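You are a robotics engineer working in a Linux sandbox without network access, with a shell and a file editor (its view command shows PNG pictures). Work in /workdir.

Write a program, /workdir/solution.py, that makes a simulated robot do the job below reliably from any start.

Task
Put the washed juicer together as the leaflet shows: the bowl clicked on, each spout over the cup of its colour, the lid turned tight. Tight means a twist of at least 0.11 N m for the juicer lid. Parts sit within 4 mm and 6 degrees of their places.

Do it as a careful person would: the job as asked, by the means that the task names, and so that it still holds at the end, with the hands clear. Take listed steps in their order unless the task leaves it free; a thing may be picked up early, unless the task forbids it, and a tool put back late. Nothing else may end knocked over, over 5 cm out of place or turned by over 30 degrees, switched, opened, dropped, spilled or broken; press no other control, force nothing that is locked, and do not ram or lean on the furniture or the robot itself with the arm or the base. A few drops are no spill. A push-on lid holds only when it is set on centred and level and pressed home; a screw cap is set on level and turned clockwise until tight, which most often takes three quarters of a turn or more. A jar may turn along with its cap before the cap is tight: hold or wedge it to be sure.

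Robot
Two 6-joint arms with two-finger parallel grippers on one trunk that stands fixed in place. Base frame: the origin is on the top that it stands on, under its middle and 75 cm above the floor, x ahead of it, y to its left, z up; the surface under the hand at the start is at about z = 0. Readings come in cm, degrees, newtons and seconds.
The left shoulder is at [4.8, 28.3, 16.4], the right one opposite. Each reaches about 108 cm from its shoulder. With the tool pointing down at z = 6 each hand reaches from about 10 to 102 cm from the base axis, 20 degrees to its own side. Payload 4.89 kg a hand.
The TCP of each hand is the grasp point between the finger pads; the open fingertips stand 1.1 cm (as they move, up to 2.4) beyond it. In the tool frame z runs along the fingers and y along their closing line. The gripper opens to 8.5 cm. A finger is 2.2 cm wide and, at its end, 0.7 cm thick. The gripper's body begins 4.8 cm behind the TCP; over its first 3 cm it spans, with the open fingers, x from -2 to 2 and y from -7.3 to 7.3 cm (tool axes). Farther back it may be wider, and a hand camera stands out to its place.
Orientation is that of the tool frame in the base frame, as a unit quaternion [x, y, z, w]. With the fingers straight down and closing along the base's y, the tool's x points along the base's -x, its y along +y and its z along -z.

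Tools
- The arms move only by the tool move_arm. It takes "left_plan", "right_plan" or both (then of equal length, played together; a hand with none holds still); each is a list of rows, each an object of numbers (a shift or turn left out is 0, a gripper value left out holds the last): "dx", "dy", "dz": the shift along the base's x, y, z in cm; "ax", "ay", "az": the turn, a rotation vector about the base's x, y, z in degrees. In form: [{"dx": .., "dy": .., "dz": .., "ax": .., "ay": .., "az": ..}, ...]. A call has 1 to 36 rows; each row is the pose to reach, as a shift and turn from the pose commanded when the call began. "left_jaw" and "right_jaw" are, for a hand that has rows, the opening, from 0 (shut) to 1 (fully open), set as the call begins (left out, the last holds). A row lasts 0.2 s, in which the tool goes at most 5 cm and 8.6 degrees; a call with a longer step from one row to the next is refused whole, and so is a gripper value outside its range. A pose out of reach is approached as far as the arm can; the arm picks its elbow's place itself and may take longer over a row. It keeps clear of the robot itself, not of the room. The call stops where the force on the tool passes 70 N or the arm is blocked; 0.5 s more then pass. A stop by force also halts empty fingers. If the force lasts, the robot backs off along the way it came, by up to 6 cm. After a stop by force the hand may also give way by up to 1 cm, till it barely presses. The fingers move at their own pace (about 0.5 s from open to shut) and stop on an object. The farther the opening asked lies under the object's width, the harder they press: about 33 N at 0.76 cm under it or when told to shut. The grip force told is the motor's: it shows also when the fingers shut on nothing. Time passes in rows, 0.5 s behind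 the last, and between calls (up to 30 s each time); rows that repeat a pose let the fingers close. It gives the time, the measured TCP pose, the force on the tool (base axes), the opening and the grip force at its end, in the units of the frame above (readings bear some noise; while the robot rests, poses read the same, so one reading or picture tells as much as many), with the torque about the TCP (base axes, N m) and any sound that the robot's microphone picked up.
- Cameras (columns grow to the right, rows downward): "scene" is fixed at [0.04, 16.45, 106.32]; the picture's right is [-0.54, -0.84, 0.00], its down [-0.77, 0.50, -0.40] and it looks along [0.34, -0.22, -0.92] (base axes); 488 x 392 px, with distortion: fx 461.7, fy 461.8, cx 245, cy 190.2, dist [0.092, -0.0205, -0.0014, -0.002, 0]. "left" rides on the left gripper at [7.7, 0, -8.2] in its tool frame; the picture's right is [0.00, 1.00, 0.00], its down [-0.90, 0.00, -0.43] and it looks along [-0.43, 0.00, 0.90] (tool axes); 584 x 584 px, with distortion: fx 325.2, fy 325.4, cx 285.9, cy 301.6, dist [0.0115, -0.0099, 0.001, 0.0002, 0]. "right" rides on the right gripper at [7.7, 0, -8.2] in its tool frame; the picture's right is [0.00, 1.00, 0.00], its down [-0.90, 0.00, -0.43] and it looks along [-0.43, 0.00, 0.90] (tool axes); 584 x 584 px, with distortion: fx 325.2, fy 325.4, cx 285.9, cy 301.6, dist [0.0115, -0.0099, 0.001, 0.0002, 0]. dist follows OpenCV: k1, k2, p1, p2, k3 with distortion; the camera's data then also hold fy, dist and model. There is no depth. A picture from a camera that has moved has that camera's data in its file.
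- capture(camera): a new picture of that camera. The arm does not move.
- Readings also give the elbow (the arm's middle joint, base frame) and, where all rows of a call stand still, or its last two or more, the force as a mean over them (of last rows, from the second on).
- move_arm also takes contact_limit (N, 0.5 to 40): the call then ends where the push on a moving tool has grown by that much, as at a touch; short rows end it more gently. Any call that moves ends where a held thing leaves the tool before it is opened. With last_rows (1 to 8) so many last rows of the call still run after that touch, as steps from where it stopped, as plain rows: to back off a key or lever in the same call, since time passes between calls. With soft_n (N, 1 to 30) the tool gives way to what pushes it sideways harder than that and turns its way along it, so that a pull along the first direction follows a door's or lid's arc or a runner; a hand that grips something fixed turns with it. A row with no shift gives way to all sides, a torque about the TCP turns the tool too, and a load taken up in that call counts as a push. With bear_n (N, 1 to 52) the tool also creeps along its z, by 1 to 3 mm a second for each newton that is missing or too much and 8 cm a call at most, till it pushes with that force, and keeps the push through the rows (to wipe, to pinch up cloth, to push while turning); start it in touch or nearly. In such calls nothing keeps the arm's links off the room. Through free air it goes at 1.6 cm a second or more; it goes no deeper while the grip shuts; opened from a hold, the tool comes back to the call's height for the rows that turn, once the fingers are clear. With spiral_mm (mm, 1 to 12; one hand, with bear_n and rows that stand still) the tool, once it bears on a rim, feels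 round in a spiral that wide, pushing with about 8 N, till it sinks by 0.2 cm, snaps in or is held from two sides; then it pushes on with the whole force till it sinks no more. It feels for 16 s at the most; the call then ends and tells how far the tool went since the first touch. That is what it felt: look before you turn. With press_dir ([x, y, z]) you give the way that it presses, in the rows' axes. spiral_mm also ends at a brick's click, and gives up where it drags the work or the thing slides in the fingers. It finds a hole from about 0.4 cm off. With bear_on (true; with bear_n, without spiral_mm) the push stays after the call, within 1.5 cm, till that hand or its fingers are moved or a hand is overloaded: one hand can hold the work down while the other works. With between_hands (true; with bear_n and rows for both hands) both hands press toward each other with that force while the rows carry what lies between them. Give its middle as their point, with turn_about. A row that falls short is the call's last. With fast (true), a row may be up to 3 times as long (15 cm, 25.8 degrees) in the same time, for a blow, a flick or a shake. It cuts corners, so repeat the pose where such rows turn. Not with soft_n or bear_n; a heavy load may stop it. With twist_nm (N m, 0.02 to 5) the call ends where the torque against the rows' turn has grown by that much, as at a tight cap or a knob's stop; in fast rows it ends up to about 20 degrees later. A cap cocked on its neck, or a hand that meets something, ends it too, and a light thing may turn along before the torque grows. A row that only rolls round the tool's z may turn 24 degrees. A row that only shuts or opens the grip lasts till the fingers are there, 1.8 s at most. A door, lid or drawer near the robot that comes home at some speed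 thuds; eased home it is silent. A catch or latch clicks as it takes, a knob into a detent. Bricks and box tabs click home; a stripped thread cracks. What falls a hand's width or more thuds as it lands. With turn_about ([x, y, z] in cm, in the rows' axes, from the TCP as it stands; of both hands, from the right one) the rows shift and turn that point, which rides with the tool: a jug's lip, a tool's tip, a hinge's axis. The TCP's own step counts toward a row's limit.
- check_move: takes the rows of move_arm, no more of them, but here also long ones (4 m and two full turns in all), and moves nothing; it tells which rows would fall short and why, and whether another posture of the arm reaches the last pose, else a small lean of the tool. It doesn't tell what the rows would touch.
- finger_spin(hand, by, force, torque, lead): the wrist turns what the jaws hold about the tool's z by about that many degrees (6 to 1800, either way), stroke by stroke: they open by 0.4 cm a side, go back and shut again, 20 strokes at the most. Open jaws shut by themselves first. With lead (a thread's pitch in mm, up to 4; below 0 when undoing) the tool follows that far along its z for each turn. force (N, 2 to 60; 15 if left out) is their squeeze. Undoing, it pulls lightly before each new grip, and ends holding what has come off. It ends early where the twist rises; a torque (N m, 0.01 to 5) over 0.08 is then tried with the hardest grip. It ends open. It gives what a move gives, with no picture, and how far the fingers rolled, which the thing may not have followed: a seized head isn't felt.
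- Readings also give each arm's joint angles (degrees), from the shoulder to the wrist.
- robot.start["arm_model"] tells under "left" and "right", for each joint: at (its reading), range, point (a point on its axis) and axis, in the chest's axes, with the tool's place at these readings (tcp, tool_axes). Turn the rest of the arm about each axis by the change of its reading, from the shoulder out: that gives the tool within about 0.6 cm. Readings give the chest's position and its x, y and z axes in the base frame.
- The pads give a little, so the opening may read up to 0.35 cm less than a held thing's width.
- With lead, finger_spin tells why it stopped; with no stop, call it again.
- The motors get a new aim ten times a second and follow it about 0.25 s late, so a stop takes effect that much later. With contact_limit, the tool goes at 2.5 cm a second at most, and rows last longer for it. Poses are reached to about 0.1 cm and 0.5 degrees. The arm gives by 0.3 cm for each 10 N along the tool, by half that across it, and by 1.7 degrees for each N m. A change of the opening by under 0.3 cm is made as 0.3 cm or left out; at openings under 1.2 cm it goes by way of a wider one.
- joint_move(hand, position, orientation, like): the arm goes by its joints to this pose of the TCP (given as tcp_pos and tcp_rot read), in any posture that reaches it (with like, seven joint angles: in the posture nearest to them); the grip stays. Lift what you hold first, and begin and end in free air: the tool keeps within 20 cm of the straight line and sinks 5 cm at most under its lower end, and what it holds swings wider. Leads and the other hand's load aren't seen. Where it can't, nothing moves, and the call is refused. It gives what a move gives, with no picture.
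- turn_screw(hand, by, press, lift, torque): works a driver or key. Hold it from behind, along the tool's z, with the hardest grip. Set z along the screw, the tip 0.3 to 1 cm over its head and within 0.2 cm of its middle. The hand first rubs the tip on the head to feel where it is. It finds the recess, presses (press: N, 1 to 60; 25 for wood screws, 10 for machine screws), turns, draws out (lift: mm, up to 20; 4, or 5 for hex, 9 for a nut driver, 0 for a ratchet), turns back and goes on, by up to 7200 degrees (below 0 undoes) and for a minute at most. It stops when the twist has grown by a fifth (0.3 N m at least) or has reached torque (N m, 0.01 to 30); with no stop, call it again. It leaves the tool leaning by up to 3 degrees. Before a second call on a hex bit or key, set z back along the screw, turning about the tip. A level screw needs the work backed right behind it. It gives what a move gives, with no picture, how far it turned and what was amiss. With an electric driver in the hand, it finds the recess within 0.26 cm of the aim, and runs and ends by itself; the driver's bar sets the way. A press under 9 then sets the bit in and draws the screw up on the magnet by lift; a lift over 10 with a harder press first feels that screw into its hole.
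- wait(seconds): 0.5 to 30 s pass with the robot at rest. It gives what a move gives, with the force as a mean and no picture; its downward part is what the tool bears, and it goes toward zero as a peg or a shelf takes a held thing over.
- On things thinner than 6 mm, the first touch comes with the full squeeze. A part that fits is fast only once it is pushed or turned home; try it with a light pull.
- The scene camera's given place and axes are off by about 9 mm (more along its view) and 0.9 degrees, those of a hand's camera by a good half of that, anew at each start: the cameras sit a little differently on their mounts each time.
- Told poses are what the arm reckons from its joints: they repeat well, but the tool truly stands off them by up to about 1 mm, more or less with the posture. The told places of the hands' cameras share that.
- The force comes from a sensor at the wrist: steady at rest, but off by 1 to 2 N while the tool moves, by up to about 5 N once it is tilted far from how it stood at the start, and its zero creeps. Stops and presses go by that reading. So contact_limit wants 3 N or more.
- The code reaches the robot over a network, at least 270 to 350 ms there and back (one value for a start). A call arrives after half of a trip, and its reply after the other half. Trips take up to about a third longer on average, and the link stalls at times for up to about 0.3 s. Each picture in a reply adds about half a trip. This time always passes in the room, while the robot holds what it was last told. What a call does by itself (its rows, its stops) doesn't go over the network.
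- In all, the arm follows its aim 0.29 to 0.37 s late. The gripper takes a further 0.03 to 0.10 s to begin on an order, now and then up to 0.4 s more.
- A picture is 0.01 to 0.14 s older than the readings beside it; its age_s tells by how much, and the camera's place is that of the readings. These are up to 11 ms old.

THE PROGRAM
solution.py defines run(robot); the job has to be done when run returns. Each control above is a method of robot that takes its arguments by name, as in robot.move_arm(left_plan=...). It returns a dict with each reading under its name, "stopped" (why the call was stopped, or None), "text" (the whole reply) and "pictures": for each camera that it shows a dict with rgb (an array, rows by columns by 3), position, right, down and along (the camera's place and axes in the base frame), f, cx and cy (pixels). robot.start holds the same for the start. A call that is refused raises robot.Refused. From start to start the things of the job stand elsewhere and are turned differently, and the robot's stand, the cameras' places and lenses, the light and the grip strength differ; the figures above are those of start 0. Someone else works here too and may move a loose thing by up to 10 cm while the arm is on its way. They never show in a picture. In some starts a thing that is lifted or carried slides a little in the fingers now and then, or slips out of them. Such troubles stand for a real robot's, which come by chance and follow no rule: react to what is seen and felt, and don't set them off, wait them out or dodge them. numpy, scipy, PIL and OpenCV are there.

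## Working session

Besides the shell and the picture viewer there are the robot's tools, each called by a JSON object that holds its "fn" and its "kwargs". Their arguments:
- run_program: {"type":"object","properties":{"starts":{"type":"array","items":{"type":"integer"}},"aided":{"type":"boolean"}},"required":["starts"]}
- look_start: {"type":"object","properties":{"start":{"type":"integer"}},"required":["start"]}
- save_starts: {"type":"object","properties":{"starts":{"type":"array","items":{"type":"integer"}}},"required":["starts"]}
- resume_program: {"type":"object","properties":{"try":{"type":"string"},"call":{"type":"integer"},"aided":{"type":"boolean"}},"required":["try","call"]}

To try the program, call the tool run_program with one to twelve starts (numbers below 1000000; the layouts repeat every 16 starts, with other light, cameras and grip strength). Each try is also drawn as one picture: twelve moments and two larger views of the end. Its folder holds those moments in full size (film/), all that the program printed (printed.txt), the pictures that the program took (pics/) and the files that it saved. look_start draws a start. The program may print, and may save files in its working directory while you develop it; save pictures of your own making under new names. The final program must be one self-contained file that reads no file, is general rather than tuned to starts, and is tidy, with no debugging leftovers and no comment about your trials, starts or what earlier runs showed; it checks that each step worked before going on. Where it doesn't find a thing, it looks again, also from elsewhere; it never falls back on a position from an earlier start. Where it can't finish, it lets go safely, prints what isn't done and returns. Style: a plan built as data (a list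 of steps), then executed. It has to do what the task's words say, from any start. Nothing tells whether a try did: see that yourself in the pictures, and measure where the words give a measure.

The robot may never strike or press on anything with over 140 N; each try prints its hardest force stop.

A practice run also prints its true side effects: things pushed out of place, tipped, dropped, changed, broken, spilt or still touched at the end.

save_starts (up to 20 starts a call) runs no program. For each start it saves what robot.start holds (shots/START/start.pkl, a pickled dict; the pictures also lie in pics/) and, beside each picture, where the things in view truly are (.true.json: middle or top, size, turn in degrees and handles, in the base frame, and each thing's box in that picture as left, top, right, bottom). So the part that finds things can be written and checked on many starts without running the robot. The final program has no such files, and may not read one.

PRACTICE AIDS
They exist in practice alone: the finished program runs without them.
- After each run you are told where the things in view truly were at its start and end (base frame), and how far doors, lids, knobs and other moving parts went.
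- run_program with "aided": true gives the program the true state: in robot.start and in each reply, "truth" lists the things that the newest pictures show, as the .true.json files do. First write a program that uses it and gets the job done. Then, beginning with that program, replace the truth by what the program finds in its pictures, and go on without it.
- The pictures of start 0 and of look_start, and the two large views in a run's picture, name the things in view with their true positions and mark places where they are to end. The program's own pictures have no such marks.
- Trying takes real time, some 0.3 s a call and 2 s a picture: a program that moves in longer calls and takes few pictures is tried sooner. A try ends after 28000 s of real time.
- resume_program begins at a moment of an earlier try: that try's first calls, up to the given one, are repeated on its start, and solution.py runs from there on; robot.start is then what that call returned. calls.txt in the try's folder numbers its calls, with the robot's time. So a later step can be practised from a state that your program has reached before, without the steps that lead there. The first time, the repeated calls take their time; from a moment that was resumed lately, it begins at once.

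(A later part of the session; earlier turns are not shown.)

{"fn": "run_program", "kwargs": {"starts": [108,109,110,111,112,113,114,115,116,117,118,119]}}

```text
start 108: the program ran to its end; ended at 529 s after 300 calls; force stops 0; side effects: none; picture: runs/028_start108/film.png
truly, at the start (base frame, cm): juicer base middle [31.2, 7.7, 5.5], turned -5.0 degrees; juice cup middle [19.2, -20.1, 3.4], turned 137.0 degrees; pulp cup middle [40.5, -34.0, 3.4], turned -90.0 degrees; juice sieve middle [31.3, -32.4, 1.4], turned -90.0 degrees; hopper middle [25.2, 40.7, 2.1], turned -67.0 degrees; strainer basket middle [18.4, -30.9, 4.1], turned 87.0 degrees; auger middle [27.3, 24.9, 4.1], turned -90.0 degrees; juicing bowl middle [38.3, 32.3, 4.2], turned -90.0 degrees; juicer lid middle [36.3, -20.3, 4.2], turned -90.0 degrees; square bowl middle [48.9, 56.8, 17.1], turned -80.0 degrees; square bowl middle [48.8, 69.8, 17.2], turned -98.0 degrees; wire rack middle [54.2, 63.8, 8.6], turned -92.0 degrees; square bowl middle [58.3, 69.2, 17.1], turned -83.0 degrees; square bowl middle [58.8, 39.3, 2.2], turned -71.0 degrees; teal tray middle [29.8, 32.4, 0.6], turned -90.0 degrees; juicer leaflet middle [56.8, -26.6, 13.3], turned -90.0 degrees
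truly, at the end (base frame, cm): juicer base middle [31.2, 7.7, 5.5], turned -5.0 degrees; pulp cup middle [21.5, 8.7, 3.7], turned -96.0 degrees; juice sieve middle [40.9, 6.8, 6.8], turned -96.0 degrees; hopper middle [31.2, 7.8, 22.5], turned -77.0 degrees; pusher middle [31.2, 7.7, 21.4], turned -66.0 degrees; juicing bowl middle [31.2, 7.7, 11.8], turned -6.0 degrees; juicer lid middle [31.2, 7.7, 18.5], turned 84.0 degrees; square bowl middle [48.9, 56.8, 17.1], turned -80.0 degrees; teal tray middle [29.8, 32.4, 0.6], turned -90.0 degrees; juicer leaflet middle [56.8, -26.6, 13.3], turned -90.0 degrees; wire rack middle [54.2, 63.8, 8.6], turned -92.0 degrees; blue tray middle [29.5, -25.4, 0.6], turned -90.0 degrees; square bowl middle [58.8, 39.3, 2.2], turned -71.0 degrees
The juicer is put together.

start 109: the program ran to its end; ended at 538 s after 300 calls; force stops 0; side effects: none; picture: runs/028_start109/film.png
truly, at the start (base frame, cm): juicer base middle [33.9, -2.2, 5.5], turned -33.0 degrees; juice cup middle [22.3, -21.1, 3.4], turned 116.0 degrees; pulp cup middle [44.0, -40.2, 3.4], turned 97.0 degrees; juice sieve middle [36.6, -37.6, 1.4], turned -90.0 degrees; hopper middle [28.0, 33.8, 2.1], turned -137.0 degrees; strainer basket middle [23.6, -38.1, 4.1], turned -94.0 degrees; auger middle [32.3, 19.9, 4.1], turned -90.0 degrees; pusher middle [23.3, 21.4, 4.4], turned -90.0 degrees; juicing bowl middle [43.3, 27.4, 4.2], turned -90.0 degrees; juicer lid middle [43.1, -24.8, 4.2], turned -90.0 degrees; square bowl middle [52.9, 51.4, 17.1], turned -77.0 degrees; square bowl middle [62.7, 32.5, 2.2], turned -84.0 degrees; juicer leaflet middle [61.8, -31.6, 13.3], turned -90.0 degrees; wire rack middle [57.9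, 58.7, 8.6], turned -89.0 degrees; square bowl middle [61.7, 64.2, 17.1], turned -80.0 degrees; teal tray middle [34.8, 27.4, 0.6], turned -90.0 degrees
truly, at the end (base frame, cm): juicer base middle [33.9, -2.2, 5.5], turned -33.0 degrees; juice cup middle [42.1, -7.7, 3.7], turned 86.0 degrees; pulp cup middle [25.8, 3.1, 3.7], turned 86.0 degrees; juice sieve middle [42.1, -7.8, 6.8], turned -93.0 degrees; hopper middle [33.9, -2.2, 22.5], turned -138.0 degrees; pusher middle [33.9, -2.2, 21.4], turned -93.0 degrees; juicing bowl middle [34.0, -2.3, 11.8], turned -34.0 degrees; juicer lid middle [33.9, -2.2, 18.5], turned 87.0 degrees; square bowl middle [52.9, 51.4, 17.1], turned -77.0 degrees; blue tray middle [34.8, -30.6, 0.6], turned -90.0 degrees; teal tray middle [34.8, 27.4, 0.6], turned -90.0 degrees; wire rack middle [57.9, 58.7, 8.6], turned -89.0 degrees; juicer leaflet middle [61.8, -31.6, 13.3], turned -90.0 degrees
Trouble: the lid did not come up.
The juicer is put together.

start 110: the program ran to its end; ended at 537 s after 291 calls; force stops 0; side effects: none; picture: runs/028_start110/film.png
truly, at the start (base frame, cm): juicer base middle [35.2, -2.7, 5.5], turned 2.0 degrees; juice cup middle [29.4, -21.2, 3.4], turned 43.0 degrees; pulp cup middle [45.8, -34.1, 3.4], turned -90.0 degrees; juice sieve middle [36.6, -32.6, 1.4], turned -90.0 degrees; hopper middle [23.1, 42.2, 2.1], turned -87.0 degrees; strainer basket middle [25.4, -32.4, 4.1], turned -90.0 degrees; auger middle [32.3, 24.9, 4.1], turned -90.0 degrees; pusher middle [23.3, 26.4, 4.4], turned -90.0 degrees; juicing bowl middle [43.3, 32.3, 4.2], turned -90.0 degrees; juicer lid middle [43.1, -19.8, 4.2], turned -90.0 degrees; square bowl middle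 [47.3, 57.1, 17.1], turned -72.0 degrees; wire rack middle [51.6, 64.9, 8.6], turned -84.0 degrees; square bowl middle [45.4, 70.0, 17.2], turned -90.0 degrees; square bowl middle [54.9, 70.7, 17.1], turned -75.0 degrees; square bowl middle [65.9, 40.4, 2.2], turned -89.0 degrees; juicer leaflet middle [61.8, -26.6, 13.3], turned -90.0 degrees
truly, at the end (base frame, cm): juicer base middle [35.2, -2.7, 5.5], turned 2.0 degrees; juice cup middle [45.0, -2.4, 3.7], turned 26.0 degrees; pulp cup middle [25.4, -3.2, 3.7], turned -87.0 degrees; juice sieve middle [45.0, -2.4, 6.8], turned -88.0 degrees; hopper middle [35.2, -2.7, 22.5], turned -94.0 degrees; pusher middle [35.2, -2.7, 21.4], turned -88.0 degrees; juicing bowl middle [35.2, -2.7, 11.8], turned 2.0 degrees; juicer lid middle [35.2, -2.7, 18.5], turned 92.0 degrees; teal tray middle [34.8, 32.4, 0.6], turned -90.0 degrees; wire rack middle [51.6, 64.9, 8.6], turned -84.0 degrees; blue tray middle [34.8, -25.6, 0.6], turned -90.0 degrees; juicer leaflet middle [61.8, -26.6, 13.3], turned -90.0 degrees
The juicer is put together.

start 111: the program ran to its end; ended at 526 s after 308 calls; force stops 0; side effects: none; picture: runs/028_start111/film.png
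truly, at the start (base frame, cm): juicer base middle [25.7, 0.8, 5.5], turned 179.0 degrees; juice cup middle [25.8, -16.4, 3.4], turned 40.0 degrees; pulp cup middle [40.8, -34.1, 3.4], turned -90.0 degrees; juice sieve middle [31.6, -32.6, 1.4], turned -90.0 degrees; hopper middle [23.6, 37.9, 2.1], turned -89.0 degrees; strainer basket middle [19.8, -34.2, 4.1], turned 13.0 degrees; auger middle [27.1, 25.4, 4.1], turned -90.0 degrees; pusher middle [18.1, 27.0, 4.4], turned -90.0 degrees; juicing bowl middle [39.5, 38.2, 4.2], turned 15.0 degrees; juicer lid middle [38.1, -19.8, 4.2], turned -90.0 degrees; square bowl middle [47.7, 58.0, 17.1], turned -75.0 degrees; square bowl middle [56.1, 71.1, 17.1], turned -79.0 degrees; wire rack middle [52.5, 65.4, 8.6], turned -88.0 degrees; square bowl middle [46.6, 71.0, 17.2], turned -93.0 degrees; square bowl middle [60.3, 39.0, 2.2], turned -86.0 degrees; juicer leaflet middle [56.8, -26.2, 13.3], turned -91.0 degrees
truly, at the end (base frame, cm): juicer base middle [25.7, 0.8, 5.5], turned 179.0 degrees; pulp cup middle [35.5, 0.7, 3.7], turned -91.0 degrees; juice sieve middle [15.9, 1.2, 6.8], turned -91.0 degrees; hopper middle [25.7, 0.9, 22.5], turned -93.0 degrees; pusher middle [25.8, 0.9, 21.4], turned -47.0 degrees; juicing bowl middle [25.7, 0.8, 11.8], turned 180.0 degrees; juicer lid middle [25.7, 0.8, 18.5], turned 88.0 degrees; square bowl middle [47.7, 58.0, 17.1], turned -75.0 degrees; teal tray middle [29.7, 32.9, 0.6], turned -90.0 degrees; square bowl middle [46.6, 71.0, 17.2], turned -93.0 degrees; juicer leaflet middle [56.8, -26.2, 13.3], turned -91.0 degrees; blue tray middle [29.8, -25.6, 0.6], turned -90.0 degrees; wire rack middle [52.5, 65.4, 8.6], turned -88.0 degrees; square bowl middle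 [56.1, 71.1, 17.1], turned -79.0 degrees; square bowl middle [60.3, 39.0, 2.2], turned -86.0 degrees
The juicer is put together.

start 112: the program ran to its end; ended at 521 s after 280 calls; force stops 0; side effects: none; picture: runs/028_start112/film.png
truly, at the start (base frame, cm): juicer base middle [33.4, -3.9, 5.5], turned 9.0 degrees; juice cup middle [26.4, -24.6, 3.4], turned 61.0 degrees; pulp cup middle [45.8, -39.1, 3.4], turned -90.0 degrees; juice sieve middle [36.6, -37.6, 1.4], turned -90.0 degrees; hopper middle [30.3, 32.1, 2.1], turned -15.0 degrees; strainer basket middle [24.3, -38.7, 4.1], turned 40.0 degrees; auger middle [32.4, 20.7, 4.1], turned -93.0 degrees; pusher middle [23.4, 22.5, 4.4], turned -93.0 degrees; juicing bowl middle [43.7, 27.6, 4.2], turned -93.0 degrees; juicer lid middle [43.1, -24.8, 4.2], turned -90.0 degrees; square bowl middle [54.1, 52.7, 17.1], turned -78.0 degrees; juicer leaflet middle [61.8, -29.7, 13.3], turned -90.0 degrees; wire rack middle [59.2, 59.9, 8.6], turned -90.0 degrees; square bowl middle [53.6, 65.7, 17.2], turned -96.0 degrees; square bowl middle [62.8, 35.2, 2.2], turned -113.0 degrees; square bowl middle [63.1, 65.4, 17.1], turned -81.0 degrees
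truly, at the end (base frame, cm): juicer base middle [33.5, -3.9, 5.5], turned 9.0 degrees; juice cup middle [43.1, -2.3, 3.7], turned 55.0 degrees; pulp cup middle [23.8, -5.5, 3.7], turned -96.0 degrees; juice sieve middle [43.1, -2.3, 6.8], turned -96.0 degrees; hopper middle [33.4, -3.9, 22.5], turned -21.0 degrees; pusher middle [33.4, -3.9, 21.4], turned -98.0 degrees; juicing bowl middle [33.5, -3.9, 11.8], turned 9.0 degrees; juicer lid middle [33.5, -3.9, 18.5], turned 85.0 degrees; square bowl middle [54.1, 52.7, 17.1], turned -78.0 degrees; blue tray middle [34.8, -30.6, 0.6], turned -90.0 degrees; teal tray middle [35.2, 28.0, 0.6], turned -93.0 degrees; wire rack middle [59.2, 59.9, 8.6], turned -90.0 degrees; juicer leaflet middle [61.8, -29.7, 13.3], turned -90.0 degrees; square bowl middle [63.1, 65.4, 17.1], turned -81.0 degrees
The juicer is put together.

start 113: the program ran to its end; ended at 517 s after 278 calls; force stops 0; side effects: none; picture: runs/028_start113/film.png
truly, at the start (base frame, cm): juicer base middle [38.1, 1.5, 5.5], turned -161.0 degrees; juice cup middle [31.2, -25.1, 3.4], turned 98.0 degrees; pulp cup middle [45.8, -39.1, 3.4], turned -90.0 degrees; juice sieve middle [36.0, -39.7, 1.4], turned 135.0 degrees; hopper middle [23.0, 32.9, 2.1], turned 70.0 degrees; strainer basket middle [25.4, -37.4, 4.1], turned -90.0 degrees; auger middle [32.3, 19.9, 4.1], turned -90.0 degrees; pusher middle [23.3, 21.4, 4.4], turned -90.0 degrees; juicing bowl middle [45.3, 30.6, 4.2], turned 75.0 degrees; juicer lid middle [43.1, -24.8, 4.2], turned -90.0 degrees; square bowl middle [53.9, 52.4, 17.1], turned -80.0 degrees; wire rack middle [59.3, 59.5, 8.6], turned -92.0 degrees; square bowl middle [63.4, 64.8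, 17.1], turned -83.0 degrees; square bowl middle [53.9, 65.4, 17.2], turned -98.0 degrees; square bowl middle [63.5, 35.1, 2.2], turned -72.0 degrees; juicer leaflet middle [61.6, -32.1, 13.3], turned -90.0 degrees
truly, at the end (base frame, cm): juicer base middle [38.1, 1.5, 5.5], turned -161.0 degrees; juice cup middle [28.8, -1.7, 3.7], turned 102.0 degrees; pulp cup middle [47.4, 4.6, 3.7], turned -85.0 degrees; juice sieve middle [28.8, -1.7, 6.8], turned 139.0 degrees; hopper middle [38.2, 1.5, 22.5], turned 46.0 degrees; pusher middle [38.2, 1.5, 21.4], turned -86.0 degrees; juicing bowl middle [38.1, 1.5, 11.8], turned -161.0 degrees; juicer lid middle [38.1, 1.5, 18.5], turned 94.0 degrees; square bowl middle [53.9, 52.4, 17.1], turned -80.0 degrees; square bowl middle [53.9, 65.4, 17.2], turned -98.0 degrees; blue tray middle [34.8, -30.6, 0.6], turned -90.0 degrees; teal tray middle [34.8, 27.4, 0.6], turned -90.0 degrees; wire rack middle [59.3, 59.5, 8.6], turned -92.0 degrees; juicer leaflet middle [61.6, -32.1, 13.3], turned -90.0 degrees; square bowl middle [63.4, 64.8, 17.1], turned -83.0 degrees
The juicer is put together.

start 114: the program ran to its end; ended at 566 s after 302 calls; force stops 0; side effects: none; picture: runs/028_start114/film.png
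truly, at the start (base frame, cm): juicer base middle [25.1, 4.1, 5.5], turned -34.0 degrees; juice cup middle [25.9, -19.2, 3.4], turned 21.0 degrees; pulp cup middle [40.5, -31.3, 3.4], turned 88.0 degrees; juice sieve middle [31.6, -32.6, 1.4], turned -90.0 degrees; hopper middle [26.2, 37.4, 2.1], turned 69.0 degrees; strainer basket middle [20.4, -32.4, 4.1], turned -90.0 degrees; auger middle [27.9, 25.0, 4.1], turned -91.0 degrees; pusher middle [18.9, 26.6, 4.4], turned -91.0 degrees; juicing bowl middle [39.0, 32.3, 4.2], turned -91.0 degrees; juicer lid middle [38.1, -19.8, 4.2], turned -90.0 degrees; square bowl middle [50.0, 57.1, 17.1], turned -78.0 degrees; square bowl middle [49.5, 70.1, 17.2], turned -96.0 degrees; wire rack middle [55.0, 64.4, 8.6], turned -90.0 degrees; square bowl middle [59.0, 69.8, 17.1], turned -81.0 degrees; square bowl middle [58.3, 40.8, 2.2], turned -88.0 degrees; juicer leaflet middle [56.8, -26.6, 13.3], turned -90.0 degrees
truly, at the end (base frame, cm): juicer base middle [25.1, 4.1, 5.5], turned -35.0 degrees; juice cup middle [33.1, -1.5, 3.7], turned 4.0 degrees; pulp cup middle [17.1, 9.6, 3.7], turned 69.0 degrees; juice sieve middle [33.1, -1.5, 6.8], turned -94.0 degrees; hopper middle [25.2, 4.2, 22.5], turned 37.0 degrees; pusher middle [25.2, 4.1, 21.4], turned -140.0 degrees; juicing bowl middle [25.2, 4.1, 11.8], turned -35.0 degrees; juicer lid middle [25.1, 4.1, 18.5], turned 86.0 degrees; square bowl middle [50.0, 57.1, 17.1], turned -78.0 degrees; teal tray middle [30.5, 32.5, 0.6], turned -91.0 degrees; juicer leaflet middle [56.8, -26.6, 13.3], turned -90.0 degrees; blue tray middle [29.8, -25.6, 0.6], turned -90.0 degrees; wire rack middle [55.0, 64.4, 8.6], turned -90.0 degrees; square bowl middle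 [58.3, 40.8, 2.2], turned -88.0 degrees; square bowl middle [59.0, 69.8, 17.1], turned -81.0 degrees
Trouble: the juice cup is not where it was.
The juicer is put together.

start 115: the program ran to its end; ended at 553 s after 292 calls; force stops 0; side effects: none; picture: runs/028_start115/film.png
truly, at the start (base frame, cm): juicer base middle [39.5, -0.7, 5.5], turned -180.0 degrees; juice cup middle [29.6, -22.4, 3.4], turned 51.0 degrees; pulp cup middle [45.4, -39.5, 3.4], turned -92.0 degrees; juice sieve middle [36.3, -37.7, 1.4], turned -92.0 degrees; hopper middle [22.2, 35.2, 2.1], turned -82.0 degrees; strainer basket middle [25.4, -35.8, 4.1], turned 84.0 degrees; auger middle [31.7, 20.3, 4.1], turned -91.0 degrees; pusher middle [22.8, 22.0, 4.4], turned -91.0 degrees; juicing bowl middle [42.9, 27.6, 4.2], turned -91.0 degrees; juicer lid middle [43.2, -25.1, 4.2], turned -92.0 degrees; square bowl middle [52.8, 53.1, 17.1], turned -81.0 degrees; wire rack middle [58.3, 60.0, 8.6], turned -93.0 degrees; square bowl middle [62.6, 65.2, 17.1], turned -85.0 degrees; square bowl middle [61.2, 31.5, 2.2], turned -100.0 degrees; juicer leaflet middle [61.8, -31.6, 13.3], turned -90.0 degrees; square bowl middle [53.1, 66.2, 17.2], turned -99.0 degrees
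truly, at the end (base frame, cm): juicer base middle [39.5, -0.7, 5.5], turned -180.0 degrees; juice cup middle [29.7, -0.6, 3.7], turned 50.0 degrees; pulp cup middle [49.3, -0.6, 3.7], turned -92.0 degrees; juice sieve middle [29.7, -0.6, 6.8], turned -92.0 degrees; hopper middle [39.4, -0.6, 22.5], turned -85.0 degrees; pusher middle [39.5, -0.6, 21.4], turned -91.0 degrees; juicing bowl middle [39.4, -0.7, 11.8], turned -180.0 degrees; juicer lid middle [39.5, -0.7, 18.5], turned 88.0 degrees; square bowl middle [52.8, 53.1, 17.1], turned -81.0 degrees; square bowl middle [53.1, 66.2, 17.2], turned -99.0 degrees; blue tray middle [34.7, -30.6, 0.6], turned -92.0 degrees; teal tray middle [34.3, 27.8, 0.6], turned -91.0 degrees; wire rack middle [58.3, 60.0, 8.6], turned -93.0 degrees; juicer leaflet middle [61.8, -31.6, 13.3], turned -90.0 degrees; square bowl middle [62.6, 65.2, 17.1], turned -85.0 degrees
The juicer is put together.

start 116: the program ran to its end; ended at 536 s after 283 calls; force stops 0; side effects: none; picture: runs/028_start116/film.png
truly, at the start (base frame, cm): juicer base middle [42.5, -2.9, 5.5], turned -11.0 degrees; juice cup middle [31.6, -25.2, 3.4], turned 79.0 degrees; pulp cup middle [45.1, -44.1, 3.4], turned -92.0 degrees; juice sieve middle [36.4, -41.3, 1.4], turned -26.0 degrees; hopper middle [27.1, 32.0, 2.1], turned -113.0 degrees; strainer basket middle [24.8, -41.8, 4.1], turned -92.0 degrees; auger middle [32.3, 14.9, 4.1], turned -90.0 degrees; pusher middle [23.3, 16.4, 4.4], turned -90.0 degrees; juicing bowl middle [43.3, 22.3, 4.2], turned -90.0 degrees; juicer lid middle [42.8, -29.7, 4.2], turned -92.0 degrees; square bowl middle [53.3, 46.7, 17.1], turned -79.0 degrees; wire rack middle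 [58.6, 53.8, 8.6], turned -91.0 degrees; square bowl middle [62.1, 26.3, 2.2], turned -108.0 degrees; square bowl middle [62.7, 59.2, 17.1], turned -83.0 degrees; juicer leaflet middle [61.8, -36.6, 13.3], turned -90.0 degrees; teal tray middle [34.8, 22.4, 0.6], turned -90.0 degrees
truly, at the end (base frame, cm): juicer base middle [42.5, -2.9, 5.5], turned -11.0 degrees; juice cup middle [52.2, -4.8, 3.7], turned 83.0 degrees; pulp cup middle [33.0, -1.2, 3.7], turned -88.0 degrees; juice sieve middle [52.2, -4.8, 6.8], turned -21.0 degrees; hopper middle [42.6, -2.9, 22.5], turned -106.0 degrees; pusher middle [42.6, -3.0, 21.4], turned -86.0 degrees; juicing bowl middle [42.6, -2.9, 11.8], turned -11.0 degrees; juicer lid middle [42.5, -2.9, 18.5], turned 93.0 degrees; blue tray middle [34.4, -35.3, 0.6], turned -92.0 degrees; wire rack middle [58.6, 53.8, 8.6], turned -91.0 degrees; juicer leaflet middle [61.8, -36.6, 13.3], turned -90.0 degrees; teal tray middle [34.8, 22.4, 0.6], turned -90.0 degrees
The juicer is put together.

start 117: the program ran to its end; ended at 550 s after 283 calls; force stops 0; side effects: none; picture: runs/028_start117/film.png
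truly, at the start (base frame, cm): juicer base middle [27.7, 8.9, 5.5], turned 177.0 degrees; juice cup middle [19.3, -3.7, 3.0], turned 175.0 degrees; pulp cup middle [41.4, -26.8, 3.4], turned -116.0 degrees; juice sieve middle [31.6, -27.6, 1.4], turned -90.0 degrees; hopper middle [24.7, 44.3, 2.1], turned 1.0 degrees; strainer basket middle [20.4, -27.4, 4.1], turned -90.0 degrees; auger middle [27.3, 29.9, 4.1], turned -90.0 degrees; pusher middle [18.3, 31.4, 4.4], turned -90.0 degrees; juicing bowl middle [38.3, 37.3, 4.2], turned -90.0 degrees; juicer lid middle [38.1, -14.8, 4.2], turned -90.0 degrees; square bowl middle [47.6, 61.9, 17.1], turned -79.0 degrees; teal tray middle [29.8, 37.4, 0.6], turned -90.0 degrees; square bowl middle [57.4, 39.4, 2.2], turned -114.0 degrees; wire rack middle [52.8, 69.0, 8.6], turned -91.0 degrees; square bowl middle [47.4, 74.9, 17.2], turned -97.0 degrees; square bowl middle [56.9, 74.3, 17.1], turned -83.0 degrees
truly, at the end (base frame, cm): juicer base middle [27.7, 8.9, 5.5], turned 177.0 degrees; pulp cup middle [37.5, 8.3, 3.7], turned -120.0 degrees; juice sieve middle [18.0, 9.4, 6.8], turned -101.0 degrees; hopper middle [27.7, 8.9, 22.5], turned -5.0 degrees; pusher middle [27.8, 8.9, 21.4], turned -64.0 degrees; juicing bowl middle [27.7, 8.9, 11.8], turned 177.0 degrees; juicer lid middle [27.7, 8.9, 18.5], turned 87.0 degrees; square bowl middle [47.6, 61.9, 17.1], turned -79.0 degrees; teal tray middle [29.8, 37.4, 0.6], turned -90.0 degrees; juicer leaflet middle [56.6, -22.3, 13.3], turned -90.0 degrees; square bowl middle [47.4, 74.9, 17.2], turned -97.0 degrees; blue tray middle [29.8, -20.6, 0.6], turned -90.0 degrees; wire rack middle [52.8, 69.0, 8.6], turned -91.0 degrees; square bowl middle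 [57.4, 39.4, 2.2], turned -114.0 degrees
The juicer is put together.

start 118: the program ran to its end; ended at 602 s after 313 calls; force stops 0; side effects: none; picture: runs/028_start118/film.png
truly, at the start (base frame, cm): juicer base middle [38.2, 12.3, 5.5], turned 162.0 degrees; juice cup middle [26.9, -3.5, 3.0], turned 74.0 degrees; pulp cup middle [40.8, -29.1, 3.4], turned -90.0 degrees; juice sieve middle [32.6, -28.4, 1.4], turned 77.0 degrees; hopper middle [22.5, 46.2, 2.1], turned 76.0 degrees; strainer basket middle [20.4, -27.4, 4.1], turned -90.0 degrees; auger middle [27.3, 29.9, 4.1], turned -90.0 degrees; pusher middle [18.3, 31.4, 4.4], turned -90.0 degrees; juicing bowl middle [39.2, 44.5, 4.2], turned -10.0 degrees; juicer lid middle [38.1, -14.8, 4.2], turned -90.0 degrees; teal tray middle [29.8, 37.4, 0.6], turned -90.0 degrees; square bowl middle [49.7, 62.7, 17.1], turned -78.0 degrees; juicer leaflet middle [56.8, -21.6, 13.3], turned -90.0 degrees; blue tray middle [29.8, -20.6, 0.6], turned -90.0 degrees; square bowl middle [58.6, 44.2, 2.2], turned -107.0 degrees; wire rack middle [54.8, 69.9, 8.6], turned -90.0 degrees
truly, at the end (base frame, cm): juicer base middle [38.2, 12.3, 5.5], turned 162.0 degrees; juice cup middle [28.9, 15.1, 3.7], turned 71.0 degrees; pulp cup middle [47.6, 9.2, 3.7], turned -93.0 degrees; juice sieve middle [28.9, 15.1, 6.8], turned 72.0 degrees; hopper middle [38.2, 12.2, 22.5], turned 71.0 degrees; pusher middle [38.3, 12.2, 21.4], turned -63.0 degrees; juicing bowl middle [38.1, 12.3, 11.8], turned 162.0 degrees; juicer lid middle [38.2, 12.3, 18.5], turned 87.0 degrees; square bowl middle [49.7, 62.7, 17.1], turned -78.0 degrees; teal tray middle [29.8, 37.4, 0.6], turned -90.0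 degrees; juicer leaflet middle [56.8, -21.6, 13.3], turned -90.0 degrees; blue tray middle [29.8, -20.6, 0.6], turned -90.0 degrees; square bowl middle [49.2, 75.7, 17.2], turned -96.0 degrees; square bowl middle [58.6, 44.2, 2.2], turned -107.0 degrees; wire rack middle [54.8, 69.9, 8.6], turned -90.0 degrees
Trouble: the hopper did not come up.
The juicer is put together.

start 119: the program ran to its end; ended at 656 s after 354 calls; force stops 1, the hardest at 70 N; side effects: none; picture: runs/028_start119/film.png
truly, at the start (base frame, cm): juicer base middle [33.7, 3.5, 5.5], turned -159.0 degrees; juice cup middle [29.9, -18.6, 3.4], turned -53.0 degrees; pulp cup middle [45.8, -34.1, 3.4], turned -90.0 degrees; juice sieve middle [36.6, -32.6, 1.4], turned -90.0 degrees; hopper middle [25.8, 39.2, 2.1], turned -90.0 degrees; strainer basket middle [25.4, -32.4, 4.1], turned -90.0 degrees; auger middle [32.3, 24.9, 4.1], turned -90.0 degrees; pusher middle [23.3, 26.4, 4.4], turned -90.0 degrees; juicing bowl middle [43.3, 32.3, 4.2], turned -90.0 degrees; juicer lid middle [43.1, -19.8, 4.2], turned -90.0 degrees; square bowl middle [52.8, 58.4, 17.1], turned -79.0 degrees; wire rack middle [58.0, 65.5, 8.6], turned -91.0 degrees; square bowl middle [63.9, 40.2, 2.2], turned -109.0 degrees; square bowl middle [62.0, 70.9, 17.1], turned -82.0 degrees; square bowl middle [52.5, 71.4, 17.2], turned -97.0 degrees; teal tray middle [34.8, 32.4, 0.6], turned -90.0 degrees
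truly, at the end (base frame, cm): juicer base middle [26.8, 8.7, 5.5], turned -164.0 degrees; juice cup middle [17.4, 6.0, 3.7], turned -52.0 degrees; pulp cup middle [36.2, 11.4, 3.7], turned -88.0 degrees; juice sieve middle [17.4, 6.0, 6.8], turned -89.0 degrees; hopper middle [25.8, 39.2, 2.1], turned -90.0 degrees; strainer basket middle [25.4, -32.4, 4.1], turned -90.0 degrees; auger middle [32.3, 24.9, 4.1], turned -90.0 degrees; pusher middle [23.3, 26.4, 4.4], turned -90.0 degrees; juicing bowl middle [26.9, 8.7, 11.8], turned 16.0 degrees; juicer lid middle [43.1, -19.8, 4.2], turned -90.0 degrees; square bowl middle [52.8, 58.4, 17.1], turned -79.0 degrees; teal tray middle [34.8, 32.4, 0.6], turned -90.0 degrees; blue tray middle [34.8, -25.6, 0.6], turned -90.0 degrees; square bowl middle [52.5, 71.4, 17.2], turned -97.0 degrees; juicer leaflet middle [61.5, -30.0, 13.3], turned -90.0 degrees; wire rack middle [58.0, 65.5, 8.6], turned -91.0 degrees
Trouble: the bowl is not home.
Trouble: the bowl is not home.
Trouble: the bowl is not home.
Trouble: the bowl is not home.
Trouble: the bowl is not home.
Trouble: the bowl is not home.
Trouble: the bowl is not home.
Trouble: the bowl is not home.
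Not done: click the bowl on; set the strainer basket in the bowl; set the auger on the shaft; set the lid on the bowl; turn the lid tight; set the hopper on the lid; set the pusher in the chute.
```

View /workdir/runs/028_start119/film.png

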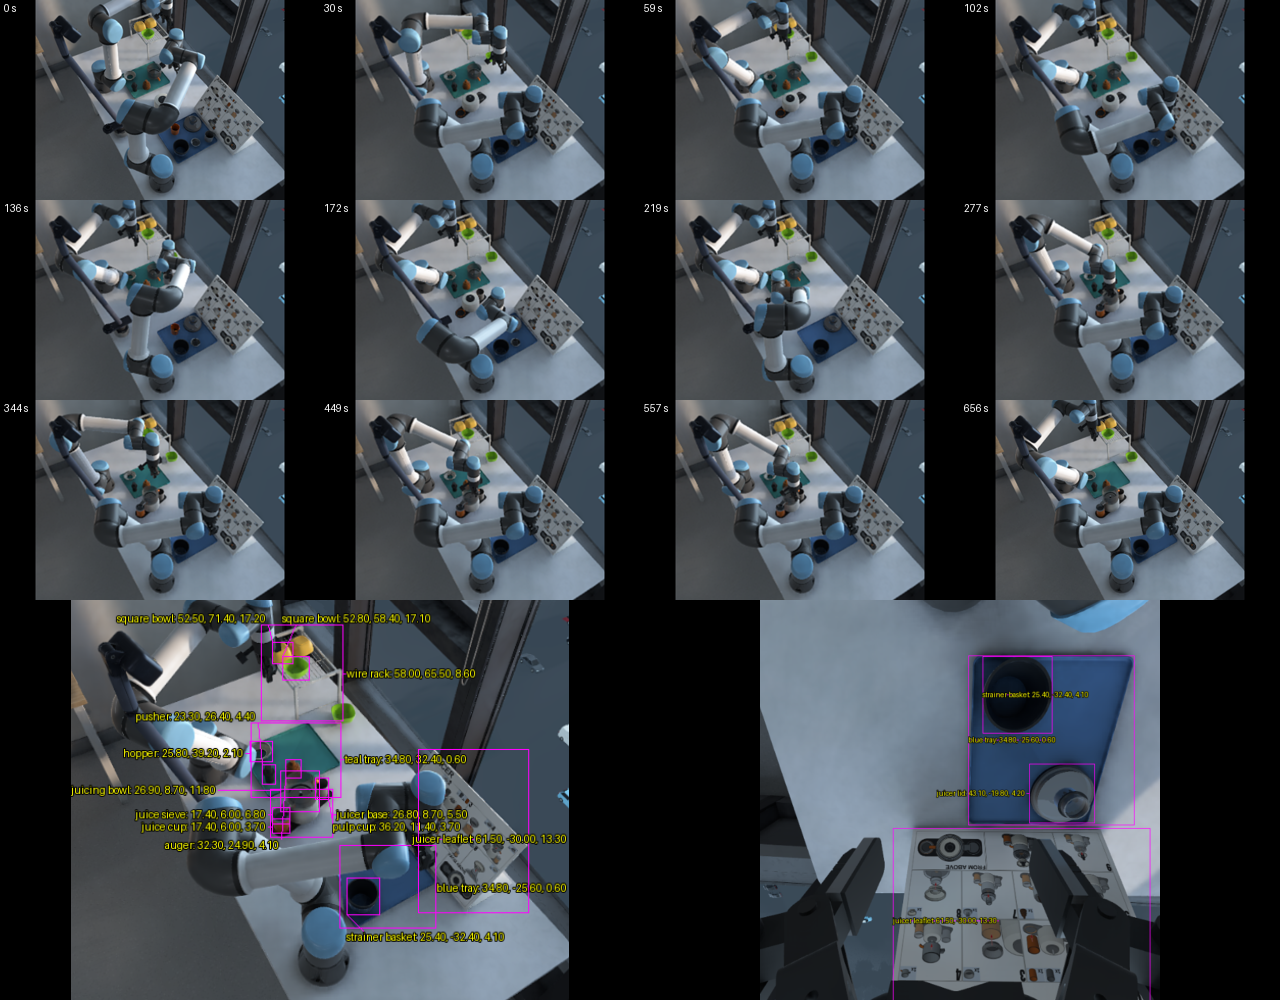

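```bash
cd /workdir; sed -n 420,780p solution.py
```

```text
    return best


def turned(T, yaws=(0,), leans=(0,), rolls=(0,)):
    return [T @ pose(0, 0, 0, *angles) for angles in product(yaws, leans, rolls)]


def reconsider(views, shape, expected, rivals, half, free, others=()):
    """The expected pose, unless the pictures clearly favour one near the rivals; and its likeness."""
    rival = fit(views, shape, settle(views, shape, rivals, half, others), free, others)[0]
    kept, new = (np.mean([likeness(view, shape, T, others)[0] for view in views]) for T in (expected, rival))
    return (rival, new) if new > kept + 0.05 else (expected, kept)


def spouts_aligned(views, T, yaws):
    """The bowl's pose T, turned about its axis (by about one of the yaws) so that x points along the orange spout."""
    views = [view.within(T) for view in views]
    tube = np.array([(x, 0, 3.9 - 0.2 * x) for x in np.arange(6, 8.1, 0.5)])

    def support(turn):
        points = moved(turn, tube)
        edges = sum(np.prod(likeness(view, SPOUTS, turn)) for view in views)
        return edges + sum((view.warmth(points).clip(0, 0.5) * view.in_sight(points)).mean() for view in views)

    return T @ fit(views, SPOUTS, max((pose(yaw=yaw) for yaw in yaws), key=support), (YAW,))[0]


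def relocate(view, shape, T):
    """The pose T of a standing shape, or a new one if the picture plainly shows it elsewhere."""
    def score(T):
        return np.prod(np.minimum(likeness(view, shape, T), (1, 0.6))) / 0.6

    if score(T) > 0.55:
        return T
    guesses = [guess for start in turned(T, range(-24, 25, 4)) for guess in sweep(view, shape, start, (9, 9), count=1)]
    best = max((fit([view], shape, guess, (X, Y, YAW))[0] for guess in guesses), key=score, default=T)
    return best if score(best) > max(0.6, score(T) + 0.15) else T


def find_base(view):
    """The pose of the juicer's base in the picture, or None. Its x axis points to the orange ring."""
    ring = circle(2.98, 1.0, RING_X)[0]
    best, top = None, 0.55
    for T in sweep(view, MOTOR, pose(*view.camera()[:2, 3]), (27, 27), count=3):
        T = fit([view], MOTOR, T, (X, Y, Z), spreads=(0.25, *FINE))[0]
        T = max(turned(T, range(0, 360, 3)), key=lambda T: view.warmth(moved(T, ring)).clip(0, 0.5).mean())
        T = fit([view], BASE, settle([view], BASE, turned(T, range(-12, 13, 2)), (0.4, 0.4, 0.8)), (X, Y, Z, YAW))[0]
        score = likeness(view, BASE, T)[0]
        if score > top and abs(T[2, 3]) < 3:
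            best, top = shifted(T, z=-T[2, 3]), score
    return best


def calibrate(views, guess):
    """Corrects the camera's mount from several views of the base. Returns the base's pose, or None."""
    points = BASE.edges(np.array([0, 0, 30.0]))[0][::5]
    seen = []
    for view in views:
        T = settle([view], BASE, turned(guess, (-1.5, 0, 1.5)), (2, 2, 2.4))
        seen.append(view.pixels(moved(fit([view], BASE, T, (X, Y, Z, YAW))[0], points)))

    def errors(x):
        world = moved(pose(x[6], x[7], 0, x[8]), points)
        return np.concatenate([(view.pixels(world, x[:6]) - pixels).ravel() for view, pixels in zip(views, seen)])

    x = least_squares(errors, [0] * 6 + [*guess[:2, 3], yaw_of(guess)], loss='soft_l1').x
    before = views[0].mount.copy()
    views[0].mount += x[:6]
    T = fit(views, BASE, pose(x[6], x[7], 0, x[8]), (X, Y, YAW), spreads=(0.1, 0.06, 0.05, 0.05), calibrate=True)[0]
    if min(likeness(view, BASE, T)[0] for view in views) < 0.55:
        views[0].mount[:] = before
        return None
    return T


# ---------------------------------------------------------------- arms


class Trouble(Exception):
    """A step did not go as planned."""


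class Arm:
    """One arm. Its poses are those of the hand's frame: the TCP, with z up the tool and the camera toward -x."""

    def __init__(self, robot, side, readings, sounds):
        self.robot, self.side, self.readings, self.sounds = robot, side, readings, sounds
        self.sign = 1 if side == 'left' else -1
        self.column = np.array(robot.start['arm_model'][side]['point'][0][:2])
        self.seat = inverse(self.pose) @ told_camera(robot.start['pictures'][side])
        self.mount = np.zeros(6)
        self.park = pose(33, 41 * self.sign, 36)
        self.zero = np.zeros(6)

    def reading(self, name):
        return np.array(self.readings[f'{self.side}_{name}'])

    @property
    def pose(self):
        T = pose(*self.reading('tcp_pos'))
        T[:3, :3] = Rotation.from_quat(self.reading('tcp_rot')).as_matrix() * (-1, 1, -1)
        return T

    @property
    def width(self):
        return float(self.reading('gripper_width'))

    @property
    def wrench(self):
        """Force and torque on the tool since the last tare."""
        return np.r_[self.reading('force'), self.reading('torque')] - self.zero

    def tare(self):
        self.zero += self.wrench

    def wrist(self, hand):
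        """Where the wrist stands (x, y), from the arm's column, when the hand is at this pose."""
        return moved(hand, np.array([0, 0, 24.2]))[:2] - self.column

    def shoulder_room(self, hand, bodies):
        """How far the drum of the shoulder, which swings with the arm, stays from these (shape, pose) bodies."""
        x, y = self.wrist(hand)
        swing = np.arctan2(y, x) + self.sign * np.arcsin(min(13.3 / np.hypot(x, y), 1))
        back = inverse(pose(*self.column, 16.4, np.degrees(swing)))
        rooms = []
        for shape, T in bodies:
            ahead, aside, above = moved(back, T[:3, 3])
            from_axis = np.linalg.norm(((ahead, -above) - shape.section).clip(0), axis=1).min()
            rooms.append(max(from_axis - 8.3, abs(aside + 13 * self.sign) - 8 - shape.radius))
        return min(rooms)

    def plan(self, poses):
        here = self.pose
        rows = [np.r_[T[:3, 3] - here[:3, 3], Rotation.from_matrix(T[:3, :3] @ here[:3, :3].T).as_rotvec(degrees=True)]
                for T in poses]
        return {f'{self.side}_plan': [dict(zip(('dx', 'dy', 'dz', 'ax', 'ay', 'az'), row.tolist())) for row in rows]}

    def play(self, poses, jaw=None, **options):
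        """One call of move_arm through these poses. Returns its reply."""
        if jaw is not None:
            options[f'{self.side}_jaw'] = min(jaw / 8.5, 1.0)
        reply = self.robot.move_arm(**self.plan(poses), **options)
        self.readings.update(reply)
        self.sounds += re.findall('snap|pop', reply.get('heard', ''))
        return reply

    def path(self, goals, step, turn=7.5):
        """Short steps from here through the goals; the wrist never turns through the back."""
        poses, start = [], coordinates(self.pose)
        for goal in map(coordinates, goals):
            run = goal - start
            count = int(max(np.linalg.norm(run[:3]) / step, np.linalg.norm(run[3:]) / turn)) + 1
            poses += [pose(*(start + run * (i + 1) / count)) for i in range(count)]
            start = goal
        return poses

    def go(self, *goals, jaw=None, step=4.0, **options):
        """Moves through the goals. Returns why it was stopped, or None."""
        poses = self.path(goals, step)
        for first in range(0, len(poses), 22):
            stopped = self.play(poses[first:first + 22], jaw, **options)['stopped']
            if stopped:
                return stopped
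        return None

    def reaches(self, poses, jaw):
        return 'every row is in reach' in self.robot.check_move(**self.plan(poses), **{f'{self.side}_jaw': jaw / 8.5})

    def set_jaw(self, jaw):
        self.play([self.pose] * 4, jaw)

    def shut(self, width):
        """Shuts the fingers on a thing this wide, gently at first."""
        for jaw in (width + 0.4, width - 0.1, 0) if width > 1.2 else (0,):
            self.set_jaw(jaw)

    def holds(self, width):
        return max(width - 0.4, 0.05) < self.width < width + 0.4

    def look(self):
        picture = self.robot.capture(camera=self.side)['pictures'][self.side]
        return View(picture, self.width, self.seat, self.mount)


# ---------------------------------------------------------------- the parts


@dataclass(eq=False)
class Part:
    """A part of the juicer: its place in the frame of the base, and how it is gripped."""

    name: str
    shape: Shape
    z: float             # height of its foot at its place
    mouth: float         # height of the top of what it is lowered into or over
    width: float         # opening of the fingers when shut on it
    depth: float         # how far below its top the fingertips reach
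    opening: float       # opening of the fingers on the way to it
    wall: float = 0.0    # radius of the wall that is pinched; 0 if it is taken by both sides
    x: float = 0.0       # its place along the base
    on: object = None    # the part that centres it, unless the base does
    proud: float = 0.0   # how much higher it rests until it is pressed or turned home
    slack: float = 0.3   # from how far above its place it slides home by itself
    lean: int = 20       # how far the hand may lean on it
    sway: int = 9        # how far it may swing in the fingers
    plain: float = 0.44  # the score from which it counts as seen
    orange: bool = False
    keyed: bool = False
    screwed: bool = False

    def grip(self, yaw, lean, side):
        """The hand's pose on the part, in the part's frame."""
        tips = self.shape.height - self.depth + 0.66 * np.sin(np.radians(lean))
        return pose(yaw=yaw) @ pose(0, side * self.wall, tips, 0, lean) @ pose(z=fingertip(self.width))

    def bodies(self, T):
        return [(self.shape, T)] + [(SPOUT_ROOM, T @ pose(x)) for x in (-7.3, 7.3) if self.keyed]


PULP_CUP = Part('pulp cup', CUP, z=0.7, mouth=4.5, width=5.77, depth=2.2, opening=7.6, x=-RING_X, lean=30)
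JUICE_CUP = Part('juice cup', CUP, z=0.7, mouth=4.5, width=5.77, depth=2.2, opening=7.6, x=RING_X, lean=30, orange=True)
JUICE_SIEVE = Part('sieve', SIEVE, z=5.8, mouth=6.7, width=5.89, depth=1.0, opening=7.6, x=RING_X, on=JUICE_CUP,
                   slack=0.7, plain=0.58)
JUICING_BOWL = Part('bowl', BOWL, z=8.0, mouth=11.0, width=0.47, depth=2.6, opening=2.6, wall=5.37, proud=0.1,
                    keyed=True)
BASKET = Part('strainer basket', STRAINER, z=9.4, mouth=15.5, width=0.45, depth=0.9, opening=2.2, wall=4.72,
              on=JUICING_BOWL)
JUICER_AUGER = Part('auger', AUGER, z=9.4, mouth=16.7, width=1.8, depth=1.8, opening=3.8, slack=0.5, lean=30,
                    orange=True)
JUICER_LID = Part('lid', LID, z=14.7, mouth=16.8, width=4.5, depth=1.35, opening=6.6, on=JUICING_BOWL, proud=0.35,
                  slack=0.5, screwed=True)
JUICER_HOPPER = Part('hopper', HOPPER, z=20.9, mouth=22.2, width=0.3, depth=0.85, opening=1.5, wall=4.39, on=JUICER_LID,
                     slack=0.5)
JUICER_PUSHER = Part('pusher', PUSHER, z=17.45, mouth=24.2, width=2.5, depth=2.0, opening=4.3, on=JUICER_LID, slack=1.0,
                     lean=30, sway=0)
PARTS = [PULP_CUP, JUICE_CUP, JUICE_SIEVE, JUICING_BOWL, BASKET, JUICER_AUGER, JUICER_LID, JUICER_HOPPER, JUICER_PUSHER]


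def sightings(views, part, others):
    """(score, pose) of each place where these views show the part standing on the table."""
    guesses = []
    for view in views:
        for T in sweep(view, part.shape, pose(*view.camera()[:2, 3] + (9, 0), 0.4), (27, 27)):
            if all(apart(T, other) > 1 for other in guesses):
                guesses.append(T)
    rim = np.vstack([circle(0.9 * r, z)[0] for r, z in part.shape.section if r and z == part.shape.height])
    for T in guesses:
        T, found = fit(views, part.shape, settle(views, part.shape, [T], (0.6, 0.6, 0.4)), (X, Y, Z), others)
        scores, shares = np.array([likeness(view, part.shape, T, others) for view in views]).T
        score = (found + scores @ shares / max(shares.sum(), 1.5)) / 2
        warmth = np.concatenate([view.warmth(moved(T, rim))[view.in_sight(moved(T, rim))] for view in views])
        orange = (warmth > 0.15).sum() > len(warmth) / 2
        if score > part.plain and orange == part.orange and -0.4 < T[2, 3] < 1:
            yield score, T


def in_hand(views, part, held):
    """The part's pose in the hand as the views show it; held is what it was before."""
    views = [view.within(view.hand) for view in views]
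    pivot = pose(z=part.depth / 2 - fingertip(part.width))
    leans, rolls = range(-part.sway, part.sway + 1, 3), range(-6, 7, 3) if part.wall else (0,)
    rivals = [T @ inverse(pivot) @ held for T in turned(pivot, leans=leans, rolls=rolls)]
    free = [X, Y, Z] + [TILT_X] * (part.wall > 0) + [TILT_Y] * (part.sway > 0)
    held, score = reconsider(views, part.shape, fit(views, part.shape, held, free)[0], rivals, (0.6, 0.2, 1.2), free)
    if score < 0.35:
        raise Trouble(f'the {part.name} is not in the hand')
    if not part.wall:  # the fingers centre it better than the camera sees it
        return shifted(held, y=-held[1, 3])
    return spouts_aligned(views, held, range(-10, 11, 2)) if part.keyed and shows_spout(held) else held


def slide(view, part, T):
    """How far below the pose T the view shows a held part to hang."""
    kept, lower = fit([view], part.shape, T, (X, Y, Z))[0], shifted(T, z=-part.depth / 2)
    seen = reconsider([view], part.shape, kept, [lower], (0.4, 0.4, part.depth / 2), (X, Y, Z))[0]
    return T[2, 3] - seen[2, 3]


def overlap(body, other):
    return apart(body[1], other[1]) < 0.8 * (body[0].radius + other[0].radius)


# ---------------------------------------------------------------- the job

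NEAR_SPOTS = (33, 12), (31, 25), (37, 34), (32, 41)
FAR_SPOTS = (28, 4), (42, 8), (44, 24), (40, 45)


class Job:
    """What is known of the table, and the steps that change it."""

    def __init__(self, robot):
        readings = dict(robot.start)
        self.sounds = []     # a snap where the bowl clicked on, a pop where it came off
        self.arms = {side: Arm(robot, side, readings, self.sounds) for side in ('left', 'right')}
        self.base = {}       # arm: the pose of the juicer's base as that arm reckons it
        self.loose = {}      # part: its pose on the table
        self.scores = {}     # part: how plainly it was seen there
        self.fitted = {}     # part: its pose in the frame of the base
        self.load = None     # (arm, hand pose where it was taken, opening) while a part is held
        self.snags = []      # hand poses that the arm was kept from reaching
        self.mishap = None   # (arm, hand pose) at the latest trouble

    # ---- what stands where

    def juicer(self, arm, but=None):
        """The (shape, pose) bodies of the juicer as far as it is built."""
        base = self.base[arm]
        bodies = [(BASE, base)] + [(PLATE, base @ pose(x)) for x in (-RING_X, RING_X)]
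        return bodies + [body for part, T in self.fitted.items() if part is not but for body in part.bodies(base @ T)]

    def bodies(self, arm, but=None):
        return self.juicer(arm) + [body for part, T in self.loose.items() if part is not but for body in part.bodies(T)]

    def place(self, arm, part):
        """Where the part comes to rest when it is set down."""
        x, y = self.fitted[part.on][:2, 3] if part.on else (part.x, 0)
        return self.base[arm] @ pose(x, y, part.z + part.proud)

    def top(self):
        poses = {**self.loose, **self.fitted}
        return max([BASE.height] + [T[2, 3] + part.shape.height for part, T in poses.items()])

    def clicked(self):
        return self.sounds[-1:] == ['snap']

    # ---- getting about

    def make_room(self, arm):
        for other in self.arms.values():
            if other is not arm and apart(other.pose, other.park) > 2:
                self.travel(other, other.park)

    def travel(self, arm, goal, jaw=None, hang=3.0):
        """Takes the hand up, across and down to the goal. hang is how far its load reaches below the TCP."""
        if goal is not arm.park:
            self.make_room(arm)
        height = self.top() + 2.5 + hang
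        up, over = (shifted(T, z=max(height - T[2, 3], 0)) for T in (arm.pose, goal))
        stopped = arm.go(up, over, goal, jaw=jaw)
        if stopped:
            raise Trouble(f'the {arm.side} hand was stopped on its way')

    def nearest_arm(self):
        return min(self.arms.values(), key=lambda arm: apart(arm.pose, self.base[arm]))

    def look_from(self, arm, goal, hang=3.0):
        self.travel(arm, goal, hang=hang)
        return arm.look()

    # ---- finding things

    def learn_base(self, side):
        """Finds the juicer's base, and with it how this hand's camera truly sits."""
        arm = self.arms[side]
        for x, y in ((35, 4 + 5 * arm.sign), (45, 4), (32, 22), (32, -14)):
            guess = find_base(self.look_from(arm, pose(x, y, 33)))
            if guess is not None:
                ring = ((0, 32, 3, -12), (-75, 26, 3, 0), (0, 18, 4, 0), (75, 26, 3, 0), (0, 32, 3, 12))
                views = [self.look_from(arm, pose(*guess[:2, 3], z, yaw * arm.sign) @ pose(ahead, aside * arm.sign))
                         for yaw, z, ahead, aside in ring]
```

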